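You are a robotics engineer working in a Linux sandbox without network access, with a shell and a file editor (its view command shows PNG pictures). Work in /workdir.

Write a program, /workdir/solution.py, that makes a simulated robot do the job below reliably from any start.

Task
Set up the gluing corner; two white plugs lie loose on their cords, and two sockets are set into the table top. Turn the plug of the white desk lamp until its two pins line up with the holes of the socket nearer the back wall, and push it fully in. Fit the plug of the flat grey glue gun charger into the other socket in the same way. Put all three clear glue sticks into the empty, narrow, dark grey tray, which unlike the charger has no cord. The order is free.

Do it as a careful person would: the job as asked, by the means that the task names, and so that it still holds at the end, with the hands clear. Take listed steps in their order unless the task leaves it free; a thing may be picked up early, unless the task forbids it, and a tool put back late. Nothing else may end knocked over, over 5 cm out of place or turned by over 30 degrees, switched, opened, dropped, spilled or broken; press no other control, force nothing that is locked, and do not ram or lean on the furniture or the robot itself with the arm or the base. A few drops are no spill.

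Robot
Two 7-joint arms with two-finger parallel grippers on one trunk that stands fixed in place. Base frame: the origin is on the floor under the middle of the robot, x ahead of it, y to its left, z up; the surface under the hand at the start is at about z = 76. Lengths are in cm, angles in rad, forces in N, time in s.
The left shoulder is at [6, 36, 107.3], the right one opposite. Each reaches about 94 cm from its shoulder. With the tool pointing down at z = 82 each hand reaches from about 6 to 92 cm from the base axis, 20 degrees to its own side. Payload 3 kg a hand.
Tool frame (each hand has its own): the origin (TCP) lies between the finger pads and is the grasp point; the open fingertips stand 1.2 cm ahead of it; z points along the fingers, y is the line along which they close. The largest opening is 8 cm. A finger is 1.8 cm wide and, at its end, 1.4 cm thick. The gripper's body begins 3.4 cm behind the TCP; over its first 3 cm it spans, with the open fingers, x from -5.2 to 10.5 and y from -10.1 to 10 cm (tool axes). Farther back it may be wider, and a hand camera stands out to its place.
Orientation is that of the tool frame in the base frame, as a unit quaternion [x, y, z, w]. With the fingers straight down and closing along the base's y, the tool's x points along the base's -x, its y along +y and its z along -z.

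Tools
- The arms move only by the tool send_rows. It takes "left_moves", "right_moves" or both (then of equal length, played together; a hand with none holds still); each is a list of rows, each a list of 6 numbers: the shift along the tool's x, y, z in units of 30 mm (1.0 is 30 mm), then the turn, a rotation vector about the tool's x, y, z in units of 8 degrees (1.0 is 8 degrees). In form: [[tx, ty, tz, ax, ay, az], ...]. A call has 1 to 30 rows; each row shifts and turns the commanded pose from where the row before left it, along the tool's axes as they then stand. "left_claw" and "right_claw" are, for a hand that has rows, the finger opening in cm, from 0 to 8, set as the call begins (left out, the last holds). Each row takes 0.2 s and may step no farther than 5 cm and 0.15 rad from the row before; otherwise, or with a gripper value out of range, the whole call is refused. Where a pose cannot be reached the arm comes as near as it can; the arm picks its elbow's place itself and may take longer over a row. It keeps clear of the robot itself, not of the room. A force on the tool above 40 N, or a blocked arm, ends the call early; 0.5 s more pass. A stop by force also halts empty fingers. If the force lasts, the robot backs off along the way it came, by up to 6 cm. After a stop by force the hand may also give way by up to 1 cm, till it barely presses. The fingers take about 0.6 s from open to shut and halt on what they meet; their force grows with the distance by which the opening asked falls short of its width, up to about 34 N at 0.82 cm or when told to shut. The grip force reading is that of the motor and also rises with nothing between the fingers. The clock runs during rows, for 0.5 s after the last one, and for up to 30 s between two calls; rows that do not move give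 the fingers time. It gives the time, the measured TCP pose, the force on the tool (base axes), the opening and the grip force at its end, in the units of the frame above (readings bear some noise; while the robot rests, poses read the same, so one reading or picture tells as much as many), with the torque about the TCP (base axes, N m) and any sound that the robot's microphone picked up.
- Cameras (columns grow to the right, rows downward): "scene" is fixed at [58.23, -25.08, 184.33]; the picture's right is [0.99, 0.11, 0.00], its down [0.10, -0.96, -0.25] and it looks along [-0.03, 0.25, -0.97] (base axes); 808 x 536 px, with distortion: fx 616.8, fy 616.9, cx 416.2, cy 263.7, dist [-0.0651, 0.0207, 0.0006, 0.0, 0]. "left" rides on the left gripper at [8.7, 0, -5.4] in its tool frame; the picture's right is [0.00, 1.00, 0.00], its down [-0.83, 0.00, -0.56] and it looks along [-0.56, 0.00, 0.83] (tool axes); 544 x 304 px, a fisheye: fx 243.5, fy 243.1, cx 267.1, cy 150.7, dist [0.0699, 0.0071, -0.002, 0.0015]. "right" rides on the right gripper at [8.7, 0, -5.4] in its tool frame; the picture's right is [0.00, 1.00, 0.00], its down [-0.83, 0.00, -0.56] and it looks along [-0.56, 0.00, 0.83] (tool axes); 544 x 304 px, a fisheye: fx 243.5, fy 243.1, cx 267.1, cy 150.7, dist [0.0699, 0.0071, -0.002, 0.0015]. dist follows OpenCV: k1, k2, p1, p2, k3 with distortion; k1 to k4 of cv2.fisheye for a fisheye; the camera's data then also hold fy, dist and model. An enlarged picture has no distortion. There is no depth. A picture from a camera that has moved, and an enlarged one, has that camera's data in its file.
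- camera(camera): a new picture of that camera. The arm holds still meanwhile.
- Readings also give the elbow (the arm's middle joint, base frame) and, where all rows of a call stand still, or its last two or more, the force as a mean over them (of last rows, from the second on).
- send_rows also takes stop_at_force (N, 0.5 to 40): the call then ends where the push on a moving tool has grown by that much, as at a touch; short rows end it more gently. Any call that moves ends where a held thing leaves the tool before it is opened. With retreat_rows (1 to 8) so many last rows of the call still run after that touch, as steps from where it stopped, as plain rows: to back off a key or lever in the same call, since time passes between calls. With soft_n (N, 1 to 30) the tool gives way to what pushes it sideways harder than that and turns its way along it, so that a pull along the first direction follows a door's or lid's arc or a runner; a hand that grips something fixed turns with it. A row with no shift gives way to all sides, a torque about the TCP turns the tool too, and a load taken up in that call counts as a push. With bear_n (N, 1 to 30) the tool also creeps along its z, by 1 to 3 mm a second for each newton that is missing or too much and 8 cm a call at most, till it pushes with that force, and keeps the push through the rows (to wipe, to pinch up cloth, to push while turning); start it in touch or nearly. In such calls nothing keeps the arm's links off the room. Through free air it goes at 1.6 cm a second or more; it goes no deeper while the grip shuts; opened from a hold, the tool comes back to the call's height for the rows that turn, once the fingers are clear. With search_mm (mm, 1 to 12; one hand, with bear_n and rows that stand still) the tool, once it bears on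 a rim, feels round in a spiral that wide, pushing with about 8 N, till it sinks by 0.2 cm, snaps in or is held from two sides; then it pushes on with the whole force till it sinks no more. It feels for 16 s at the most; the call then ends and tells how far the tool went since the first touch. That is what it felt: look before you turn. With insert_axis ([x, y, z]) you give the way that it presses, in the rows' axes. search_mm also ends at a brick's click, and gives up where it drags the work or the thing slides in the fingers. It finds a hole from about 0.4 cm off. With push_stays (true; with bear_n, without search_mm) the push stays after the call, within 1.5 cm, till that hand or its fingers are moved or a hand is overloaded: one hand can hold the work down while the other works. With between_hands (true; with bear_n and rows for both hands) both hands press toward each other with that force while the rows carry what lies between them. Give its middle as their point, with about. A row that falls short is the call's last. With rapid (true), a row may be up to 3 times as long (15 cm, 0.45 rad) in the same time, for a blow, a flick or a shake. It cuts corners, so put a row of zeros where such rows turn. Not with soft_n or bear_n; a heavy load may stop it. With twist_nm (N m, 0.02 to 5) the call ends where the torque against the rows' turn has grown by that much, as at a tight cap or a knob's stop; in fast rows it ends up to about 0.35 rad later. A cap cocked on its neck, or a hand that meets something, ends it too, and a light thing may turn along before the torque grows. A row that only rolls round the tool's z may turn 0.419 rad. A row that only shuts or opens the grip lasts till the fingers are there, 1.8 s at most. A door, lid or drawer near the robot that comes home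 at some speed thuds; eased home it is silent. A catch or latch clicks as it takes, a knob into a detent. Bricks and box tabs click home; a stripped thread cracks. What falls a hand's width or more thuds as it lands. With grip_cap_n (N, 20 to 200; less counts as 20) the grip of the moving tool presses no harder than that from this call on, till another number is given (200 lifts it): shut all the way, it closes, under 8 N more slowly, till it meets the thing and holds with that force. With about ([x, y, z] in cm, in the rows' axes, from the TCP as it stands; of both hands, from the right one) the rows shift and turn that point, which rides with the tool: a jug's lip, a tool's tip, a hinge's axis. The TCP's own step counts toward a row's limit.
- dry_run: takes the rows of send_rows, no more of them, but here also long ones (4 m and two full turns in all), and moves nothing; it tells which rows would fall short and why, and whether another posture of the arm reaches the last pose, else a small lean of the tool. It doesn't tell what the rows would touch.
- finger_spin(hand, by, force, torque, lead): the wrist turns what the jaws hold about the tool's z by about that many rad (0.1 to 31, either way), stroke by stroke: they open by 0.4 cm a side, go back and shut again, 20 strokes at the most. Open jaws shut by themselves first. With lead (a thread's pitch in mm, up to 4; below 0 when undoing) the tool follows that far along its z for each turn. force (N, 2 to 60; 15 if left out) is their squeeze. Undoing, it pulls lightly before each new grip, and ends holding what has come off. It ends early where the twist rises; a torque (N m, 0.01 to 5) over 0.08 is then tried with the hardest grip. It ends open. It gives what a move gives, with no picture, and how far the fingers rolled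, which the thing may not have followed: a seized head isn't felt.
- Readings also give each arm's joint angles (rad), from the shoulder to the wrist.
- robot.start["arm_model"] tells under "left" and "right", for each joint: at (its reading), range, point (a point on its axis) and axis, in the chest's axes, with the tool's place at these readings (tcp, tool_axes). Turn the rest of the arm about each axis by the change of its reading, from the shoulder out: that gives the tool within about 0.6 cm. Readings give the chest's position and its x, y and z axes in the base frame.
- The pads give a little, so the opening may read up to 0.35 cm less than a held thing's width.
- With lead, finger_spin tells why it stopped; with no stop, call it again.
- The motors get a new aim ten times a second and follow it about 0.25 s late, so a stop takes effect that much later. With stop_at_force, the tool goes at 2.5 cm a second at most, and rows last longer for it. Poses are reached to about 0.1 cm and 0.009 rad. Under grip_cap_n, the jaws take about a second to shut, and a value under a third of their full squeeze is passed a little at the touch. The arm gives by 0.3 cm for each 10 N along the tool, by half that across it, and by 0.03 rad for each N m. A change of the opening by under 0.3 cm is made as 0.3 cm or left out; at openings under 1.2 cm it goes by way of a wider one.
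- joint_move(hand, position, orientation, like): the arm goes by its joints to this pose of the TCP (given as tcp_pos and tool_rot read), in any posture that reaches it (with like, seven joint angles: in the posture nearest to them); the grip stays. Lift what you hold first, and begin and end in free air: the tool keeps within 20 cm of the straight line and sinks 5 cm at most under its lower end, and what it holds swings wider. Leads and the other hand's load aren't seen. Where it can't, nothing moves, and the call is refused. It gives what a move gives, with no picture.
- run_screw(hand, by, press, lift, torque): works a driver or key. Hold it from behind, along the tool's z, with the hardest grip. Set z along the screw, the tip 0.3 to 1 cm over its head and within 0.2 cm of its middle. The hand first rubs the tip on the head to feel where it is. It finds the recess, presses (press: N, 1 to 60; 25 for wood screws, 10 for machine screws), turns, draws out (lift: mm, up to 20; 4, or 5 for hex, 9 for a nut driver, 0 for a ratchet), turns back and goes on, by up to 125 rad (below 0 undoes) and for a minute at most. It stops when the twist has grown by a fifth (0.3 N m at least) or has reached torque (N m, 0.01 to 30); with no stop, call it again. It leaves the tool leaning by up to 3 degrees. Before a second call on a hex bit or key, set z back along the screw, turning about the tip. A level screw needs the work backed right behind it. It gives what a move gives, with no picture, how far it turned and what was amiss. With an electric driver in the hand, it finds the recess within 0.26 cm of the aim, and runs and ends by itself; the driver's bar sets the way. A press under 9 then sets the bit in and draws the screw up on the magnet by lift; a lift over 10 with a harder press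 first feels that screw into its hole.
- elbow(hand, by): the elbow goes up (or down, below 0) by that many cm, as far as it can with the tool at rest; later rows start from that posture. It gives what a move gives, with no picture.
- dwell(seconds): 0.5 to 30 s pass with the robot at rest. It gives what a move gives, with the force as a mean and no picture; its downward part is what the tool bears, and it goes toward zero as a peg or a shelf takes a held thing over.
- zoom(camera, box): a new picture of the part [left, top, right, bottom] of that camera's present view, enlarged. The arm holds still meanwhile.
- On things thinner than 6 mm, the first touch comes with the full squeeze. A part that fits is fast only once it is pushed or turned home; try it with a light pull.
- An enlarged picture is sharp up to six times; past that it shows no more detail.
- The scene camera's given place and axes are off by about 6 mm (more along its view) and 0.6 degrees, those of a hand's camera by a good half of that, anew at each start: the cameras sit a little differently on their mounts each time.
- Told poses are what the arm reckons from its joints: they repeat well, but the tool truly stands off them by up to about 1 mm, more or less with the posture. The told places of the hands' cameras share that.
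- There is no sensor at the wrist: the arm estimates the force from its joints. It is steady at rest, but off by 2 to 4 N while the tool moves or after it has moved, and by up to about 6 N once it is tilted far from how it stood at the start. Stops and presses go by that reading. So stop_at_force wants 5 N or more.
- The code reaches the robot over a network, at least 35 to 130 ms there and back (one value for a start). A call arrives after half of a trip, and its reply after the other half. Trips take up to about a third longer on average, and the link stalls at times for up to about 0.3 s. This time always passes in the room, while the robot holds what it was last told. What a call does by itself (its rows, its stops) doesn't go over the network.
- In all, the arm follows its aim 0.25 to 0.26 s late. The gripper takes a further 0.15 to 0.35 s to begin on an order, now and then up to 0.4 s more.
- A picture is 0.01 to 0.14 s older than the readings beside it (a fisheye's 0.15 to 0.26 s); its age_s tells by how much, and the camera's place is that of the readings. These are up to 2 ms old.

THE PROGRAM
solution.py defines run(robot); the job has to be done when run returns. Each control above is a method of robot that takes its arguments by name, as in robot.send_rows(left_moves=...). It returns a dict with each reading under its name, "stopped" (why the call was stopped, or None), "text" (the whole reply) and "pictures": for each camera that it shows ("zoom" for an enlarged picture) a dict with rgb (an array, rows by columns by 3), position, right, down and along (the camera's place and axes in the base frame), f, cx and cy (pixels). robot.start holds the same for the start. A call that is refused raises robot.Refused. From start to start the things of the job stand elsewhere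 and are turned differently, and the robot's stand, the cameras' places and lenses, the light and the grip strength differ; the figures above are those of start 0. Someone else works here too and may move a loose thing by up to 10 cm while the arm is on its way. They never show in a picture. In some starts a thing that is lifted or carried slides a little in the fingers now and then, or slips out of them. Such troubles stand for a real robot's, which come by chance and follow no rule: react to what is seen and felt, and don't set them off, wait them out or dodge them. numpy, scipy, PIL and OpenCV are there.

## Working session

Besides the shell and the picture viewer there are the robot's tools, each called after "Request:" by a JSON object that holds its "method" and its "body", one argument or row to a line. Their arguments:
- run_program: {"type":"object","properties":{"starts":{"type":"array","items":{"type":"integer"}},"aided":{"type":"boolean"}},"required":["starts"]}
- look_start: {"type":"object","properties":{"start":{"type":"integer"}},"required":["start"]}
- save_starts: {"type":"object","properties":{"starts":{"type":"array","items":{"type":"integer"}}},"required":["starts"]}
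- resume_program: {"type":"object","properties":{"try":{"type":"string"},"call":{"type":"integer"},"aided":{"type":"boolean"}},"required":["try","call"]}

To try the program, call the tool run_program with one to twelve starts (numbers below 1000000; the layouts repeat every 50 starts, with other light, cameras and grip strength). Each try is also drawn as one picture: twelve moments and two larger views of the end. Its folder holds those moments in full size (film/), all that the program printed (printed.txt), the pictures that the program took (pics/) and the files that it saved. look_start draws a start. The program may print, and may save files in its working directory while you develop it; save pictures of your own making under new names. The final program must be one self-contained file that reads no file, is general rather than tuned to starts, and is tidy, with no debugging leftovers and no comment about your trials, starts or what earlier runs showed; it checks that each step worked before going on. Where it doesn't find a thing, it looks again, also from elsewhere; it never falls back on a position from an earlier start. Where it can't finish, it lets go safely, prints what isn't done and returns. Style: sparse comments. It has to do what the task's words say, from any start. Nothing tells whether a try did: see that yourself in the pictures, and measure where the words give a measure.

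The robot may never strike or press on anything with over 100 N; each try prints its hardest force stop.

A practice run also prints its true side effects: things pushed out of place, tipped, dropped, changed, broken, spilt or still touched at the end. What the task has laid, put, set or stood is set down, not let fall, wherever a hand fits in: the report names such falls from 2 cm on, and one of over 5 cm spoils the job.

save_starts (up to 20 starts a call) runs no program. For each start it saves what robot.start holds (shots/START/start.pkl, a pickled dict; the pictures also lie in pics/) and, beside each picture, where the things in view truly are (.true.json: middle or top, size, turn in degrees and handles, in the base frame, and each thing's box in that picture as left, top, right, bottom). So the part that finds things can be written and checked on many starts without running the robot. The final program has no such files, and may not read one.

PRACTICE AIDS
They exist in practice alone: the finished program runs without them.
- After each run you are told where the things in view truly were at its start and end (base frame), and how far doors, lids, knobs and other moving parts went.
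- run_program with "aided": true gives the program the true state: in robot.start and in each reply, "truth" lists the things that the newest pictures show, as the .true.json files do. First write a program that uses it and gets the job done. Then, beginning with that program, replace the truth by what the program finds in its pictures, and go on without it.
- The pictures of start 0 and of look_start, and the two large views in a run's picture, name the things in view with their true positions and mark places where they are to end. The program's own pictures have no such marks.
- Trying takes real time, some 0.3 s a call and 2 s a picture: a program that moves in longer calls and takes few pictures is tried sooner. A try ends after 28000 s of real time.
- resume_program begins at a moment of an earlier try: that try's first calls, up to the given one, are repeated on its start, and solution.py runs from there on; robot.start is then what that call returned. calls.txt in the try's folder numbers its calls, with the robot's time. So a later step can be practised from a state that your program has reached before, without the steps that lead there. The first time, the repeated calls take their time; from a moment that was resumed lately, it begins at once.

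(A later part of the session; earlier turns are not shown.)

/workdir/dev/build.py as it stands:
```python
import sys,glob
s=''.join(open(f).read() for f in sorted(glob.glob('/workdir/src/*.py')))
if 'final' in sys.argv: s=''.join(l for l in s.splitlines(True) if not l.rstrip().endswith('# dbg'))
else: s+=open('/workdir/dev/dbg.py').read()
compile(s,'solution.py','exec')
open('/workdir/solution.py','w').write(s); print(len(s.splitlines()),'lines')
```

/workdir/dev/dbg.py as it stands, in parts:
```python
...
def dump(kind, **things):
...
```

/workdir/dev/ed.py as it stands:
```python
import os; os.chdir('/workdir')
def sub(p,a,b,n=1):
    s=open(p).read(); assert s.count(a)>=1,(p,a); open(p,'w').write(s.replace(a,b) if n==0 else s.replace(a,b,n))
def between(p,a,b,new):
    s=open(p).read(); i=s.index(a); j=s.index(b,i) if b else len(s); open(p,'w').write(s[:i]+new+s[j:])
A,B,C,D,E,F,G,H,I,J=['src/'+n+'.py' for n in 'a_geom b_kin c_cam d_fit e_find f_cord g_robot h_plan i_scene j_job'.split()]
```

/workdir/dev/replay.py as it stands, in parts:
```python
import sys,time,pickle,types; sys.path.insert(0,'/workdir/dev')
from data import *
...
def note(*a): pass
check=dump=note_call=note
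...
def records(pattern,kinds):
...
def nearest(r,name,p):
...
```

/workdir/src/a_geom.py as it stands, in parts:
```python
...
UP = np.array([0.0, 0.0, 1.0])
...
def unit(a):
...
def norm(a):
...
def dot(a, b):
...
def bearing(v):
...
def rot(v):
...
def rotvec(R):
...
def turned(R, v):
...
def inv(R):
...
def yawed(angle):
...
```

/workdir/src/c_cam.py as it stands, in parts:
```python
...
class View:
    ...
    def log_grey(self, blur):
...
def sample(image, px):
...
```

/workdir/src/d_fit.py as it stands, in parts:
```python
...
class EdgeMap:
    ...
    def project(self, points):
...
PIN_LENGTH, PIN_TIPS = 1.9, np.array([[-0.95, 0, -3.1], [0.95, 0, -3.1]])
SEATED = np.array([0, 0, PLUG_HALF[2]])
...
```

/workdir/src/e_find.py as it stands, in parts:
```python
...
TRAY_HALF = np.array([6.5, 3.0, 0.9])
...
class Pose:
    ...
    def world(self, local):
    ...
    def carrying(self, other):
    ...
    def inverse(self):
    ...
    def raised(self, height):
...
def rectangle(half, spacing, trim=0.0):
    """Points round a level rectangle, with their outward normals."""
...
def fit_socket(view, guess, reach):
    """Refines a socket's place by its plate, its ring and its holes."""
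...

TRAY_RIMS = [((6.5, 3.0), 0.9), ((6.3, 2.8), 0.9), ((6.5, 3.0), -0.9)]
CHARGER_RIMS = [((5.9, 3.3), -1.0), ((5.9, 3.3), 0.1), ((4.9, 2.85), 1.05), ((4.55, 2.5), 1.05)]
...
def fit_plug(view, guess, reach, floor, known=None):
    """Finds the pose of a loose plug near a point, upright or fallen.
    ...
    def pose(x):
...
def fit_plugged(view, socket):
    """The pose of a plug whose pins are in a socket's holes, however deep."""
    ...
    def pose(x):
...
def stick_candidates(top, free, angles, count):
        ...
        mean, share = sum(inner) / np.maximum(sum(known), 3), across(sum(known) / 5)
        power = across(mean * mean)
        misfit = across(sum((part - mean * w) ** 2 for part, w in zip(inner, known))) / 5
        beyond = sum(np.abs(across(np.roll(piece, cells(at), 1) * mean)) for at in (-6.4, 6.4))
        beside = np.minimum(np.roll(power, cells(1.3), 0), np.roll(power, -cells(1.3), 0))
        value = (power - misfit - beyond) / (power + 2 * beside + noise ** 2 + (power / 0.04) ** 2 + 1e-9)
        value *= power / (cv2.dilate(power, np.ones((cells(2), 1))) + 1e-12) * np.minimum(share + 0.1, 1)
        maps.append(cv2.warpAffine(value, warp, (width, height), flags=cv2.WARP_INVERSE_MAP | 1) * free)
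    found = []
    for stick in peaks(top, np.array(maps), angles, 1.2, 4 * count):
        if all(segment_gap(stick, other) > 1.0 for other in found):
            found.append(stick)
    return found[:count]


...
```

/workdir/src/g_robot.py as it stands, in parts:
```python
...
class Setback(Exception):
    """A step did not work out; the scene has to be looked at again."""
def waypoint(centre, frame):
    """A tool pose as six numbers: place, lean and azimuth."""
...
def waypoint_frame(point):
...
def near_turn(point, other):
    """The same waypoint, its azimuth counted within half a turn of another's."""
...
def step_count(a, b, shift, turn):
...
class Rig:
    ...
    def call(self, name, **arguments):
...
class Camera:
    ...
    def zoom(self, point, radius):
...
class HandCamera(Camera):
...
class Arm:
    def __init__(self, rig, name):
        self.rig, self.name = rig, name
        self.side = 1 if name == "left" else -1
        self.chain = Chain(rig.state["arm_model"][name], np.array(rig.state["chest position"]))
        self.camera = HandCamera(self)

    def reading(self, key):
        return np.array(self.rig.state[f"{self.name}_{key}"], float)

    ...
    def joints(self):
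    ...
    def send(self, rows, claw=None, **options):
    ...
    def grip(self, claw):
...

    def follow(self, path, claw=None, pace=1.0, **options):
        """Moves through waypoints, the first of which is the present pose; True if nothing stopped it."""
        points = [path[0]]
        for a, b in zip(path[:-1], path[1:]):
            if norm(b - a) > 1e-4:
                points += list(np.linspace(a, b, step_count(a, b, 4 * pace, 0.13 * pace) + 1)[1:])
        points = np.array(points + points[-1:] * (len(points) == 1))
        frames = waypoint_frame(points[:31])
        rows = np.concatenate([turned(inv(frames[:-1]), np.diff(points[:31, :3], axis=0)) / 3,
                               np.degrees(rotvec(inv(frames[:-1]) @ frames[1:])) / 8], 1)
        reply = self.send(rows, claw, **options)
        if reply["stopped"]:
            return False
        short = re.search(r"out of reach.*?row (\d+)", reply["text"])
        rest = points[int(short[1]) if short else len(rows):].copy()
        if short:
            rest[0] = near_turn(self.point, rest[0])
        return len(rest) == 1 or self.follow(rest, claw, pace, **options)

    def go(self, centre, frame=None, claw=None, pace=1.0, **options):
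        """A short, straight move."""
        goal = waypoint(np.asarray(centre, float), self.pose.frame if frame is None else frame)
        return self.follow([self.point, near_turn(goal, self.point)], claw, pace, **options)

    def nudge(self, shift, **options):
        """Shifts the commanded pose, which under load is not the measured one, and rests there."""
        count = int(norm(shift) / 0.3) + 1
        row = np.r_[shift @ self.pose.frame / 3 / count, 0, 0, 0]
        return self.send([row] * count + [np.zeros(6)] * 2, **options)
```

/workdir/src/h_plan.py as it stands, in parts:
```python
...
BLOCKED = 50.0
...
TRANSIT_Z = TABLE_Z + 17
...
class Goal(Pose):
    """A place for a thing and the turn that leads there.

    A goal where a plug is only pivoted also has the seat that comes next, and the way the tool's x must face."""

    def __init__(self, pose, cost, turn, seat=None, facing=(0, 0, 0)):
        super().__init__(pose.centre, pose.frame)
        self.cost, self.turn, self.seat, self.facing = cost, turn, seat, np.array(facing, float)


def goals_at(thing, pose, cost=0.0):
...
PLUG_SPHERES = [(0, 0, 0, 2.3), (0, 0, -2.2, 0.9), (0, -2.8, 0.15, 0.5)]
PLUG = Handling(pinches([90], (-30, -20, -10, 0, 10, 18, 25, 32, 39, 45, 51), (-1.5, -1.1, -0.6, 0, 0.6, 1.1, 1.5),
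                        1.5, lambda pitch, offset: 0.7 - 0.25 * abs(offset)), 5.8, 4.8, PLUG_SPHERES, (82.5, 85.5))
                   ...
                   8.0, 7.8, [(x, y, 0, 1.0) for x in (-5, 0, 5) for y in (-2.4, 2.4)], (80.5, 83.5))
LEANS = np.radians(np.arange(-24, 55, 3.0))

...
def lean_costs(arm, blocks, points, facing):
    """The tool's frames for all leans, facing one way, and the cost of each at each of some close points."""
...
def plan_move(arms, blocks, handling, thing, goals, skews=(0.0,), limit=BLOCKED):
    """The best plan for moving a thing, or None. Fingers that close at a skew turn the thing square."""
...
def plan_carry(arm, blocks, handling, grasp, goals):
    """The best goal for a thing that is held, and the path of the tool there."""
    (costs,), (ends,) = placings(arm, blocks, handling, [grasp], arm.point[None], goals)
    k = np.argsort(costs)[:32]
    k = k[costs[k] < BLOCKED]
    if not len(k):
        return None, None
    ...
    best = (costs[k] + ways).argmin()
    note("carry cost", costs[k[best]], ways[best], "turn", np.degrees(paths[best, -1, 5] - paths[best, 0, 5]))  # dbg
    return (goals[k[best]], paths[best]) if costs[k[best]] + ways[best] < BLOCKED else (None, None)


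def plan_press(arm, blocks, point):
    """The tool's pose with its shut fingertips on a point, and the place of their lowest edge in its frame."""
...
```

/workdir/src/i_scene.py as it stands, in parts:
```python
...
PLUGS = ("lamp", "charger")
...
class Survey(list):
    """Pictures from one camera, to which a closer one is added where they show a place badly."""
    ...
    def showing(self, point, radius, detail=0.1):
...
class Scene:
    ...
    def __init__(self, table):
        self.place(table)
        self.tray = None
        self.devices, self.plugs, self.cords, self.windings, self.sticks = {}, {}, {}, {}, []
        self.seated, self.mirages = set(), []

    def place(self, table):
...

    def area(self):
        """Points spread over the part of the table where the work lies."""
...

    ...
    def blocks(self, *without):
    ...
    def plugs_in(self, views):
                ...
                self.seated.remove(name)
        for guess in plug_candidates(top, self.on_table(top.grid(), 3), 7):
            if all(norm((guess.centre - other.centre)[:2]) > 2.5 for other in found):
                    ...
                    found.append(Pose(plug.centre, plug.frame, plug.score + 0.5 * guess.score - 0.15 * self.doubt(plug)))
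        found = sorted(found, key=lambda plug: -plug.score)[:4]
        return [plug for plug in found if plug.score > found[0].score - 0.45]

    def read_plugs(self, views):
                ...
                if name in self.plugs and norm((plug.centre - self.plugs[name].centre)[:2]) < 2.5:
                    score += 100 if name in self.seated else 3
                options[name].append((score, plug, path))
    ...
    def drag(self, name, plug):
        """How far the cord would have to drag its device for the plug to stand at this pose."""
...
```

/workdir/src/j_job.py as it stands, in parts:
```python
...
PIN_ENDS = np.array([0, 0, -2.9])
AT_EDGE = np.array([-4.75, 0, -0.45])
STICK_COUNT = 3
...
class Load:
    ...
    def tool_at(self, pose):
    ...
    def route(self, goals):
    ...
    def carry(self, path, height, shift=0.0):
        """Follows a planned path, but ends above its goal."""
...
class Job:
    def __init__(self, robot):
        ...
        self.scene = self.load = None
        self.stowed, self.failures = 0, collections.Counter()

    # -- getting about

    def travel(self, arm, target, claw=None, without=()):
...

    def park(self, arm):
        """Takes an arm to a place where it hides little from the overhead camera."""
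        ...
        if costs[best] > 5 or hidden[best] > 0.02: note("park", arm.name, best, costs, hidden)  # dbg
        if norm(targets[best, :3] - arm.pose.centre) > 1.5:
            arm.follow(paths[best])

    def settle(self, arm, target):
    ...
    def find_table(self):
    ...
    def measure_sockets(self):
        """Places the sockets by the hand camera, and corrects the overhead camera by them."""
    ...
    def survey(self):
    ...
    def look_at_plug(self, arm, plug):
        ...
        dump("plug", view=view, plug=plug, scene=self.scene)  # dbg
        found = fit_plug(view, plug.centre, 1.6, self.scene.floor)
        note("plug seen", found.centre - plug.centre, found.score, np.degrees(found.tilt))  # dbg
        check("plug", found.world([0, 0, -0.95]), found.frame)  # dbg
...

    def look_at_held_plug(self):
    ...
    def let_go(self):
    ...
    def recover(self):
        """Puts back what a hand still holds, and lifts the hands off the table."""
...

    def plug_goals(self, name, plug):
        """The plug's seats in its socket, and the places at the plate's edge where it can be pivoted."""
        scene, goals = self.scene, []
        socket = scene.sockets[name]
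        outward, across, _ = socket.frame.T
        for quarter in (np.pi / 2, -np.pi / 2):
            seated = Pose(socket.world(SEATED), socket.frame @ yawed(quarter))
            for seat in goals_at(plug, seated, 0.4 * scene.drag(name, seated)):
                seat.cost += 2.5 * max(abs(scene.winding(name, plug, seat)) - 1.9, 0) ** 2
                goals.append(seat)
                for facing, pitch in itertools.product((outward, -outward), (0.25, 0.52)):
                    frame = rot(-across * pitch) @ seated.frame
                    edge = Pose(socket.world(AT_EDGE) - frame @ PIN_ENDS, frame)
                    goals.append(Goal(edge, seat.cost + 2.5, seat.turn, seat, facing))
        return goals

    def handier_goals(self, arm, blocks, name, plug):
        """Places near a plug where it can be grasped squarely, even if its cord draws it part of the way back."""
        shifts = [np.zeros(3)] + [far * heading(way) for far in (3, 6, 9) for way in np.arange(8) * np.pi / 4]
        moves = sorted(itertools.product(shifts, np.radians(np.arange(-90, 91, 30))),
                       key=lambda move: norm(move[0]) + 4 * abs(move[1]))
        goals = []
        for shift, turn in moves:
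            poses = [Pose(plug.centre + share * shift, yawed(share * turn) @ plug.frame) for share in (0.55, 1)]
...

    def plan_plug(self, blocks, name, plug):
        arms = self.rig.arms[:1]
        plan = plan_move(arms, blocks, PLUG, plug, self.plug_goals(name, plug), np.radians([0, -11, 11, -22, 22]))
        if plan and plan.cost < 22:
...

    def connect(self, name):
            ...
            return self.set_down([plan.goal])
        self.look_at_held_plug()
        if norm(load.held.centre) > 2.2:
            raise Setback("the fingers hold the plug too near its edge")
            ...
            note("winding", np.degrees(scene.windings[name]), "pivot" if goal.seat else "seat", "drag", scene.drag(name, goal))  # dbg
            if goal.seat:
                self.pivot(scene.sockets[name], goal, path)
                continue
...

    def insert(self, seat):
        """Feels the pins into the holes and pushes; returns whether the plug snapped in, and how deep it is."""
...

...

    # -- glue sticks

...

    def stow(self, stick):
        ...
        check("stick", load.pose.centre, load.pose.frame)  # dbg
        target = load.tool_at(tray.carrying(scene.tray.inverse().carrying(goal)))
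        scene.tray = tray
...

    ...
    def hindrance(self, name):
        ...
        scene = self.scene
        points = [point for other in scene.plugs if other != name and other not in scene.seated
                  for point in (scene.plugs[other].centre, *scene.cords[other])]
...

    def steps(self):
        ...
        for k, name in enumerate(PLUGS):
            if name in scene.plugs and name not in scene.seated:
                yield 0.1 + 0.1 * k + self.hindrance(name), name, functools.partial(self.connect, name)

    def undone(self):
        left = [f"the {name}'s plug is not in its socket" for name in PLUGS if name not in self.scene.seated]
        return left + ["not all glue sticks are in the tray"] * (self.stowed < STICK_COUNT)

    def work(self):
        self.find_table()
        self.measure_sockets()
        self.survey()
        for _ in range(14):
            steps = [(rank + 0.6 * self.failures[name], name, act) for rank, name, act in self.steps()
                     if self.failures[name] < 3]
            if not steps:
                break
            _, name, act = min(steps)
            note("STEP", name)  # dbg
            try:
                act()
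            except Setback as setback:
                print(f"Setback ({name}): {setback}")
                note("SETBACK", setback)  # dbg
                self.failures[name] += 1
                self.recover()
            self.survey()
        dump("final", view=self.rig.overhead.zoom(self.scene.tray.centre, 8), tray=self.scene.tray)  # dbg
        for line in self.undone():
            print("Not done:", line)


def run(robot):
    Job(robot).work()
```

```bash
cd /workdir && cat > /tmp/e1.py <<'E'
import sys; sys.path.insert(0,'/workdir/dev')
from ed import *
# robot
between(G,'    def follow(self','    def go(self','''    def follow(self, path, claw=None, pace=1.0, **options):
        """Moves through waypoints, the first of which is the present pose; True if it got to the end."""
        points = [path[0]]
        for a, b in zip(path[:-1], path[1:]):
            if norm(b - a) > 1e-4:
                points += list(np.linspace(a, b, step_count(a, b, 4 * pace, 0.13 * pace) + 1)[1:])
        points = np.array(points + points[-1:] * (len(points) == 1))
        while len(points) > 1:
            frames = waypoint_frame(points[:31])
            rows = np.concatenate([turned(inv(frames[:-1]), np.diff(points[:31, :3], axis=0)) / 3,
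                                   np.degrees(rotvec(inv(frames[:-1]) @ frames[1:])) / 8], 1)
            reply = self.send(rows, claw, **options)
            if reply["stopped"]:
                return False
            short = re.search(r"out of reach.*?row (\\d+)", reply["text"])
            points = points[max(int(short[1]), 1) if short else len(rows):].copy()
            if short:
                points[0] = near_turn(self.point, points[0])
                if step_count(points[0], points[min(1, len(points) - 1)], 4.9, 0.145) > 1:
                    return False
        return True

''')
sub(G,"        self.camera = HandCamera(self)\n","""        self.camera = HandCamera(self)
        self.first = {"position": self.reading("tcp_pos").tolist(), "orientation": self.reading("tool_rot").tolist(),
                      "like": self.joints.tolist()}
""")
sub(G,"    def nudge(self","""    def unwind(self):
        \"\"\"Goes back to the arm's first posture, by its joints once the hand is near there.\"\"\"
        path = np.tile(self.point, (4, 1))
        path[1:, 2], path[2:, :2], path[3, 2] = max(path[0, 2], TRANSIT_Z + 3), self.first["position"][:2], 104
        self.follow(path)
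        self.rig.call("joint_move", hand=self.name, **self.first)

    def nudge(self""")
# plan
sub(H,"(-30, -20, -10, 0, 10, 18, 25, 32, 39, 45, 51)","(-30, -20, -10, 0, 10, 18, 25, 32, 39, 45, 51)")
sub(H,"LEANS = np.radians(np.arange(-24, 55, 3.0))","LEANS = np.radians(np.arange(-24, 46, 3.0))")
sub(H,'''    A goal where a plug is only pivoted also has the seat that comes next, and the way the tool's x must face."""''',
'''    A plug's goal has the seat that it leads to and, if the plug is pivoted there, the way the tool's x must face."""''')
sub(H,"        if goal.seat:\n            costs[:, k]","        if goal.facing.any():\n            costs[:, k]")
sub(H,'''    note("carry cost",''','''    if costs[k[best]] + ways[best] > 20: dump("carry", joints=arm.joints, name=arm.name, tool=arm.pose, path=paths[best], load=load[0], blocks=[(b.pose, b.half, b.rounding) for b in blocks])  # dbg
    note("carry cost",''')
# scene
sub(I,"        self.seated, self.mirages = set(), []\n","        self.homes, self.mirages = {}, []\n")
sub(I,"    def area(self):",'''    def seated(self, name):
        return name in self.homes and self.plugs.get(name) is self.homes[name]

    def area(self):''')
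between(I,"        found = []\n        for name in list(self.seated)","        for guess in plug_candidates",'''        for name, socket in self.sockets.items():
            if name in self.homes and fit_plugged(views.showing(socket.centre, 5), socket).score < 0.22:
                del self.homes[name]
        found = list(self.homes.values())
''')
sub(I,"score += 100 if name in self.seated else 3","score += 3 + (plug is self.homes.get(name)) * (8 if len(self.homes) == 1 else 100)")
sub(I,"        found = sorted(found, key=lambda plug: -plug.score)[:4]\n        return [plug for plug in found if plug.score > found[0].score - 0.45]",
"        found = sorted(found, key=lambda plug: -plug.score)[:4]\n        return [plug for plug in found if plug.score > found[0].score - 0.45]")
# find
sub(E,"TRAY_RIMS = [",'''def stands_out(view, tray, hidden):
    """Whether a tray's rim parts dark from light all round, but for the end that a hand hides."""
    points, normals = rectangle(TRAY_HALF, 0.5, 0.6)
    outer, inner = (sample(view.log_grey(1), view.project(tray.world(points + at * normals + TRAY_HALF * UP)))
                    for at in (0.9, -0.3))
    return all(np.percentile((outer - inner)[normals @ side > 0.5], 70) > 0.3
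               for side in np.unique(normals, axis=0) if dot(tray.frame @ side, hidden) < 0.5)


TRAY_RIMS = [''')
# job
sub(J,"        self.stowed, self.failures = 0, collections.Counter()\n","""        self.stowed, self.failures = 0, collections.Counter()
        self.handlings = {name: copy.deepcopy(PLUG) for name in PLUGS}
        self.bad_windings = {name: [] for name in PLUGS}
""")
sub(J,'''        if norm(targets[best, :3] - arm.pose.centre) > 1.5:
            arm.follow(paths[best])
''','''        if norm(targets[best, :3] - arm.pose.centre) > 1.5 and (costs[best] >= BLOCKED or not arm.follow(paths[best])):
            if again:
                arm.unwind()
                self.park(arm, False)
''')
sub(J,"    def park(self, arm):","    def park(self, arm, again=True):")
between(J,"        found = fit_plug(view, plug.centre, 1.6",'        note("plug seen"','''        found = fit_plug(view, plug.centre, 1.6, self.scene.floor, bearing(plug.frame[:, 0]))
        for socket in self.scene.sockets.values():
            if norm((socket.centre - plug.centre)[:2]) < 2:
                plugged = fit_plugged(view, socket)
                found = plugged if plugged.score > found.score - 0.05 else found
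''')
between(J,"    def plug_goals(self","    def handier_goals",'''    def plug_goals(self, name, plug):
        """The ways for a plug into its socket: upright, a little aslant, or pivoted at the plate's edge first."""
        scene, goals = self.scene, []
        socket = scene.sockets[name]
        outward, across, _ = socket.frame.T
        for quarter in (np.pi / 2, -np.pi / 2):
            seat = Pose(socket.world(SEATED), socket.frame @ yawed(quarter), 1.0)

            def pitched(pitch, pins):
                frame = rot(-across * pitch) @ seat.frame
                return Pose(pins - frame @ PIN_ENDS, frame)

            for way in goals_at(plug, seat, 0.4 * scene.drag(name, seat)):
                winding = scene.winding(name, plug, way)
                cost = way.cost + 2.5 * max(abs(winding) - 1.9, 0) ** 2
                cost += 8 * sum(abs(winding - bad) < 1 for bad in self.bad_windings[name])
                goals += [Goal(pitched(pitch, seat.world(PIN_ENDS)), cost + 20 * abs(pitch), way.turn, seat)
                          for pitch in (0, -0.09, 0.09)]
                goals += [Goal(pitched(pitch, socket.world(AT_EDGE)), cost + 3.5, way.turn, seat, facing)
                          for facing in (outward, -outward) for pitch in (0.25, 0.52)]
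        return goals

''')
sub(J,"plan = plan_move(arms, blocks, PLUG, plug, self.plug_goals(name, plug), np.radians([0, -11, 11, -22, 22]))","skews = np.radians([0, -11, 11, -22, 22])\n        plan = plan_move(arms, blocks, self.handlings[name], plug, self.plug_goals(name, plug), skews)")
between(J,"        self.look_at_held_plug()\n        if norm(load.held.centre)","    def insert(self",'''        plan.grasp.score += 2
        self.look_at_held_plug()
        if norm(load.held.centre) > 2.2:
            raise Setback("the fingers hold the plug too near its edge")
        arm.go(arm.pose.centre + 2.5 * UP, pace=0.5)
        for _ in range(6):
            self.look_at_held_plug()
            goal, path = load.route(self.plug_goals(name, load.pose))
            scene.windings[name] = scene.winding(name, load.pose, goal)
            note("winding", np.degrees(scene.windings[name]), "pivot" if goal.facing.any() else "seat", "tilt", np.degrees(goal.tilt), "drag", scene.drag(name, goal))  # dbg
            if goal.facing.any():
                self.pivot(scene.sockets[name], goal, path)
            elif self.align(scene.sockets[name], goal, path) and self.insert(name, goal.seat):
                return
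            arm.go(arm.pose.centre + 3 * UP, pace=0.3)
        raise Setback("the pins do not find the holes")

    def pivot(self, socket, goal, path):
        """Turns the plug in the fingers: the plate's edge holds its pins back while the hand moves over them."""
        load, arm = self.load, self.load.arm
        load.carry(path, 2)
        self.look_at_held_plug()
        grasp, upright = load.held.inverse(), goal.seat.frame
        frames, costs = lean_costs(arm, load.blocks, goal.seat.world([grasp.centre]), goal.facing)
        start, end, slanted = arm.pose.frame, frames[costs.argmin()], load.pose.frame
        shares = np.linspace(0, 1, 7)[:, None]
        plugs = rot(shares * rotvec(upright @ slanted.T)) @ slanted
        pins = socket.world(AT_EDGE) + np.minimum(3 * shares, 1) * 0.7 * socket.frame[:, 0]
        path = waypoint(pins + plugs @ (grasp.centre - PIN_ENDS), rot(shares * rotvec(end @ start.T)) @ start)
        path = np.concatenate([[arm.point], path])
        path[:, 5] = np.unwrap(path[:, 5])
        arm.follow(path, pace=0.3)
        arm.nudge(np.zeros(3)); note("pivoted", arm.force, arm.pose.centre - path[-1, :3], "lean", np.degrees(np.arcsin([start[2, 0], end[2, 0]])))  # dbg
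        load.held = arm.pose.inverse().carrying(Pose(arm.pose.centre - upright @ grasp.centre, upright))
        arm.go(arm.pose.centre - 1.0 * socket.frame[:, 0], pace=0.3)

    def align(self, socket, goal, path):
        """Brings the pins just over the holes, as the hand camera sees both; False if the plug slipped too far."""
        load, arm = self.load, self.load.arm
        planned = load.tool_at(goal)
        lens = planned.world(arm.camera.place) - goal.centre
        ahead, lift = unit(lens * [1, 1, 0]), 5.0
        shadow = max(dot(lens, ahead) + (2 - dot(lens, ahead)) * (lens[2] + lift + 1.2) / (lens[2] + z) for z in (-1.2, 1.2))
        load.carry(path, lift, -ahead * np.clip(shadow + 2.7, 0, 5))
        view = arm.camera.zoom(socket.centre, 5.5)
        dump("socket", view=view, socket=socket)  # dbg
        found = fit_socket(view, socket, 0.8)
        note("socket seen", found.centre - socket.centre, np.degrees(rotvec(found.frame @ socket.frame.T))[2], found.score)  # dbg
        check("socket", found.centre)  # dbg
        shift = (found.centre - socket.centre) * (found.score > 0.3)
        goal.seat.centre += shift
        for height in (1.5, 0.5):
            self.look_at_held_plug()
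            target = load.tool_at(goal)
            if norm(rotvec(target.frame.T @ planned.frame)) > 0.14:
                return False
            target.frame = rot(rotvec(target.frame @ planned.frame.T) * [0.5, 0.5, 1]) @ planned.frame
            pins = goal.world(PIN_ENDS) + shift + (PIN_LENGTH + height) * UP
            target.centre = pins - target.frame @ load.held.world(PIN_ENDS)
            arm.go(target.centre, target.frame, pace=0.4)
        self.settle(arm, target)
        return True

    def push(self, arm, rest, limit):
        """Pushes down up to a force, giving way sideways, and eases off again; True if something snapped in."""
        aim, give, side, snapped = arm.pose.centre[2], 1 / 60, np.zeros(3), False
        for _ in range(14):
            push = arm.force - rest
            if push[2] > (15 if snapped else limit):
                break
            give *= 0.4 if dot(push, side) < -16 else 1
            side, step = push * [1, 1, 0], np.clip((36 - push[2]) / 30, 0.1, 0.4)
            reply = arm.nudge(np.clip(give * side, -0.2, 0.2) - step * UP)
            aim, snapped = aim - step, snapped or "snap" in reply["text"]
            note("push", arm.pose.centre[2], arm.force - rest, snapped)  # dbg
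            if reply["stopped"]:
                return snapped
        arm.nudge((arm.pose.centre[2] - aim) * UP)
        note("eased", arm.pose.centre[2], arm.force - rest)  # dbg
        return snapped

''')
between(J,"    def insert(self","    # -- glue sticks",'''    def insert(self, name, seat):
        """Feels the pins into the holes and pushes the plug home; False if the holes were missed."""
        scene, load, arm = self.scene, self.load, self.load.arm
        depth = lambda: seat.centre[2] + PIN_LENGTH - load.pose.centre[2]
        arm.nudge(np.zeros(3))
        rest = arm.force
        heard = arm.nudge(-1.6 * UP, stop_at_force=10)["text"]
        note("touch", depth(), arm.force - rest)  # dbg
        if depth() < 0.45:
            heard += arm.send(np.zeros((2, 6)), bear_n=12, search_mm=5, insert_axis=(-UP @ arm.pose.frame).tolist())["text"]
            note("search", depth(), arm.force - rest)  # dbg
        straight = abs(load.held.inverse().centre[1]) < 0.9
        snapped = self.push(arm, rest, 0 if depth() < 0.35 else 33 if straight else 14) or "snap" in heard
        self.look_at_held_plug()
        reached = depth()
        note("end", reached, arm.force - rest, snapped)  # dbg
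        if not snapped and reached < 0.5:
            return False
        self.let_go()
        scene.plugs[name] = seat.raised(max(PIN_LENGTH - reached, 0))
        if (not snapped or reached < PIN_LENGTH - 0.22) and not self.press(arm, name, seat, snapped):
            self.bad_windings[name].append(scene.windings[name])
            raise Setback("the plug does not go fully in")
        scene.plugs[name] = scene.homes[name] = seat
        return True

    def press(self, arm, name, seat, snapped):
        """Pushes a plug that stands in its holes home with the shut fingertips; True if it got there."""
        top = seat.world(SEATED)
        tool, tip = plan_press(arm, self.scene.blocks(name + " plug"), top)
        if not tool:
            raise Setback("the top of the plug is out of reach")
        note("press lean", np.degrees(tool.tilt) - 180)  # dbg
        self.travel(arm, tool.raised(4), 0.0)
        self.settle(arm, tool.raised(PIN_LENGTH + 0.3))
        arm.nudge(np.zeros(3))
        rest = arm.force
        heard = arm.nudge(-(PIN_LENGTH + 0.3) * UP, stop_at_force=10)["text"]
        note("press touch", arm.pose.world(tip) - top, arm.force - rest)  # dbg
        snapped = self.push(arm, rest, 33) or snapped or "snap" in heard
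        felt = arm.pose.world(tip)[2] - top[2]
        note("pressed", arm.pose.world(tip) - top, snapped)  # dbg
        arm.grip(PLUG.opening) if False else None
        arm.go(arm.pose.centre + 2 * UP, pace=0.5)
        arm.go(arm.pose.centre + 5 * UP, claw=PLUG.opening, pace=0.5)
        seen = fit_plugged(arm.camera.zoom(top, 5), self.scene.sockets[name])
        note("press seen", seen.centre - seat.centre, seen.score); check("plug", seen.world([0, 0, -0.95]), seen.frame)  # dbg
        return seen.score > 0.25 and min(felt, seen.centre[2] - seat.centre[2]) < (0.25 if snapped else 0.12)

'''.replace("        arm.grip(PLUG.opening) if False else None\n",""))
sub(J,"        target = load.tool_at(tray.carrying(",'''        if not stands_out(view, tray, -arm.pose.frame[:, 0]):
            raise Setback("the tray is not where it was")
        target = load.tool_at(tray.carrying(''')
sub(J,"if other != name and other not in scene.seated","if other != name and not scene.seated(other)")
sub(J,"if name in scene.plugs and name not in scene.seated:","if name in scene.plugs and not scene.seated(name):")
between(J,"    def undone(self)",None,'''    def undone(self):
        left = [f"the {name}'s plug is not in its socket" for name in PLUGS
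                if not (self.scene and self.scene.seated(name))]
        return left + ["not all glue sticks are in the tray"] * (self.stowed < STICK_COUNT)

    def work(self):
        self.find_table()
        self.measure_sockets()
        self.survey()
        for _ in range(20):
            steps = [(rank + 0.6 * self.failures[name], name, act) for rank, name, act in self.steps()
                     if self.failures[name] < 5]
            if not steps:
                break
            _, name, act = min(steps)
            note("STEP", name)  # dbg
            try:
                act()
            except Setback as setback:
                print(f"Setback ({name}): {setback}")
                note("SETBACK", setback)  # dbg
                self.failures[name] += 1
                self.recover()
                if self.failures[name] == 3:
                    for arm in self.rig.arms:
                        arm.unwind()
            self.survey()
        dump("final", view=self.rig.overhead.zoom(self.scene.tray.centre, 8), tray=self.scene.tray)  # dbg


def run(robot):
    job = Job(robot)
    try:
        job.work()
    except Setback as setback:
        print("Giving up:", setback)
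        job.recover()
    for line in job.undone():
        print("Not done:", line)
''')
E
python3 /tmp/e1.py && python3 dev/build.py && cd dev && cat > t_home.py <<'E'
from replay import *
for r in records('015_*',['survey']):
    if r.start not in (0,24,29): continue
    V=Survey(None,r.views); o=[]
    for n,s in r.scene.sockets.items():
        p=fit_plugged(V.showing(s.centre,5),s); t=nearest(r,'plug',s.centre)
        o.append('%s %.2f h%.1f true d %.1f z %.1f'%(n,p.score,p.centre[2]-78.1,norm((t['centre']-s.centre)[:2]),t['centre'][2]))
    print(r.start,r.n,*o)
E
python3 t_home.py
```

```text
2180 lines
0 19 lamp 0.09 h-0.1 true d 29.1 z 77.8 charger 0.08 h1.0 true d 11.5 z 78.1
0 69 lamp 0.09 h-0.0 true d 29.1 z 77.8 charger 0.08 h1.0 true d 11.5 z 78.1
0 88 lamp 0.10 h-0.0 true d 29.0 z 77.8 charger 0.08 h0.9 true d 11.5 z 78.1
0 125 lamp 0.09 h-0.0 true d 19.6 z 77.2 charger 0.48 h0.6 true d 0.1 z 77.2
0 171 lamp 0.43 h0.4 true d 0.1 z 77.3 charger 0.48 h0.1 true d 0.1 z 77.2
24 15 lamp 0.13 h0.6 true d 28.6 z 78.1 charger 0.11 h1.2 true d 12.2 z 78.1
24 61 lamp 0.12 h0.6 true d 28.6 z 78.1 charger 0.11 h1.1 true d 12.2 z 78.1
24 123 lamp 0.43 h0.2 true d 0.3 z 77.8 charger 0.11 h1.2 true d 12.2 z 78.1
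24 160 lamp 0.43 h0.2 true d 0.3 z 77.8 charger 0.47 h-0.0 true d 0.2 z 77.2
24 235 lamp 0.42 h0.3 true d 0.4 z 77.9 charger 0.46 h0.0 true d 0.2 z 77.2
24 297 lamp 0.12 h0.6 true d 6.5 z 77.6 charger 0.46 h-0.1 true d 0.2 z 77.2
29 18 lamp 0.09 h1.8 true d 13.9 z 78.1 charger 0.08 h0.4 true d 7.0 z 78.1
29 69 lamp 0.09 h1.7 true d 13.9 z 78.1 charger 0.08 h0.1 true d 7.0 z 78.1
29 90 lamp 0.09 h1.9 true d 13.9 z 78.1 charger 0.08 h0.4 true d 7.0 z 78.1
29 148 lamp 0.09 h1.9 true d 13.9 z 78.1 charger 0.45 h1.7 true d 0.1 z 77.7
29 170 lamp 0.09 h1.9 true d 13.9 z 78.1 charger 0.45 h1.6 true d 0.1 z 77.7
29 207 lamp 0.08 h1.8 true d 13.9 z 78.1 charger 0.54 h0.9 true d 0.0 z 77.2
29 260 lamp 0.49 h0.9 true d 0.1 z 77.3 charger 0.57 h1.0 true d 0.0 z 77.2
```

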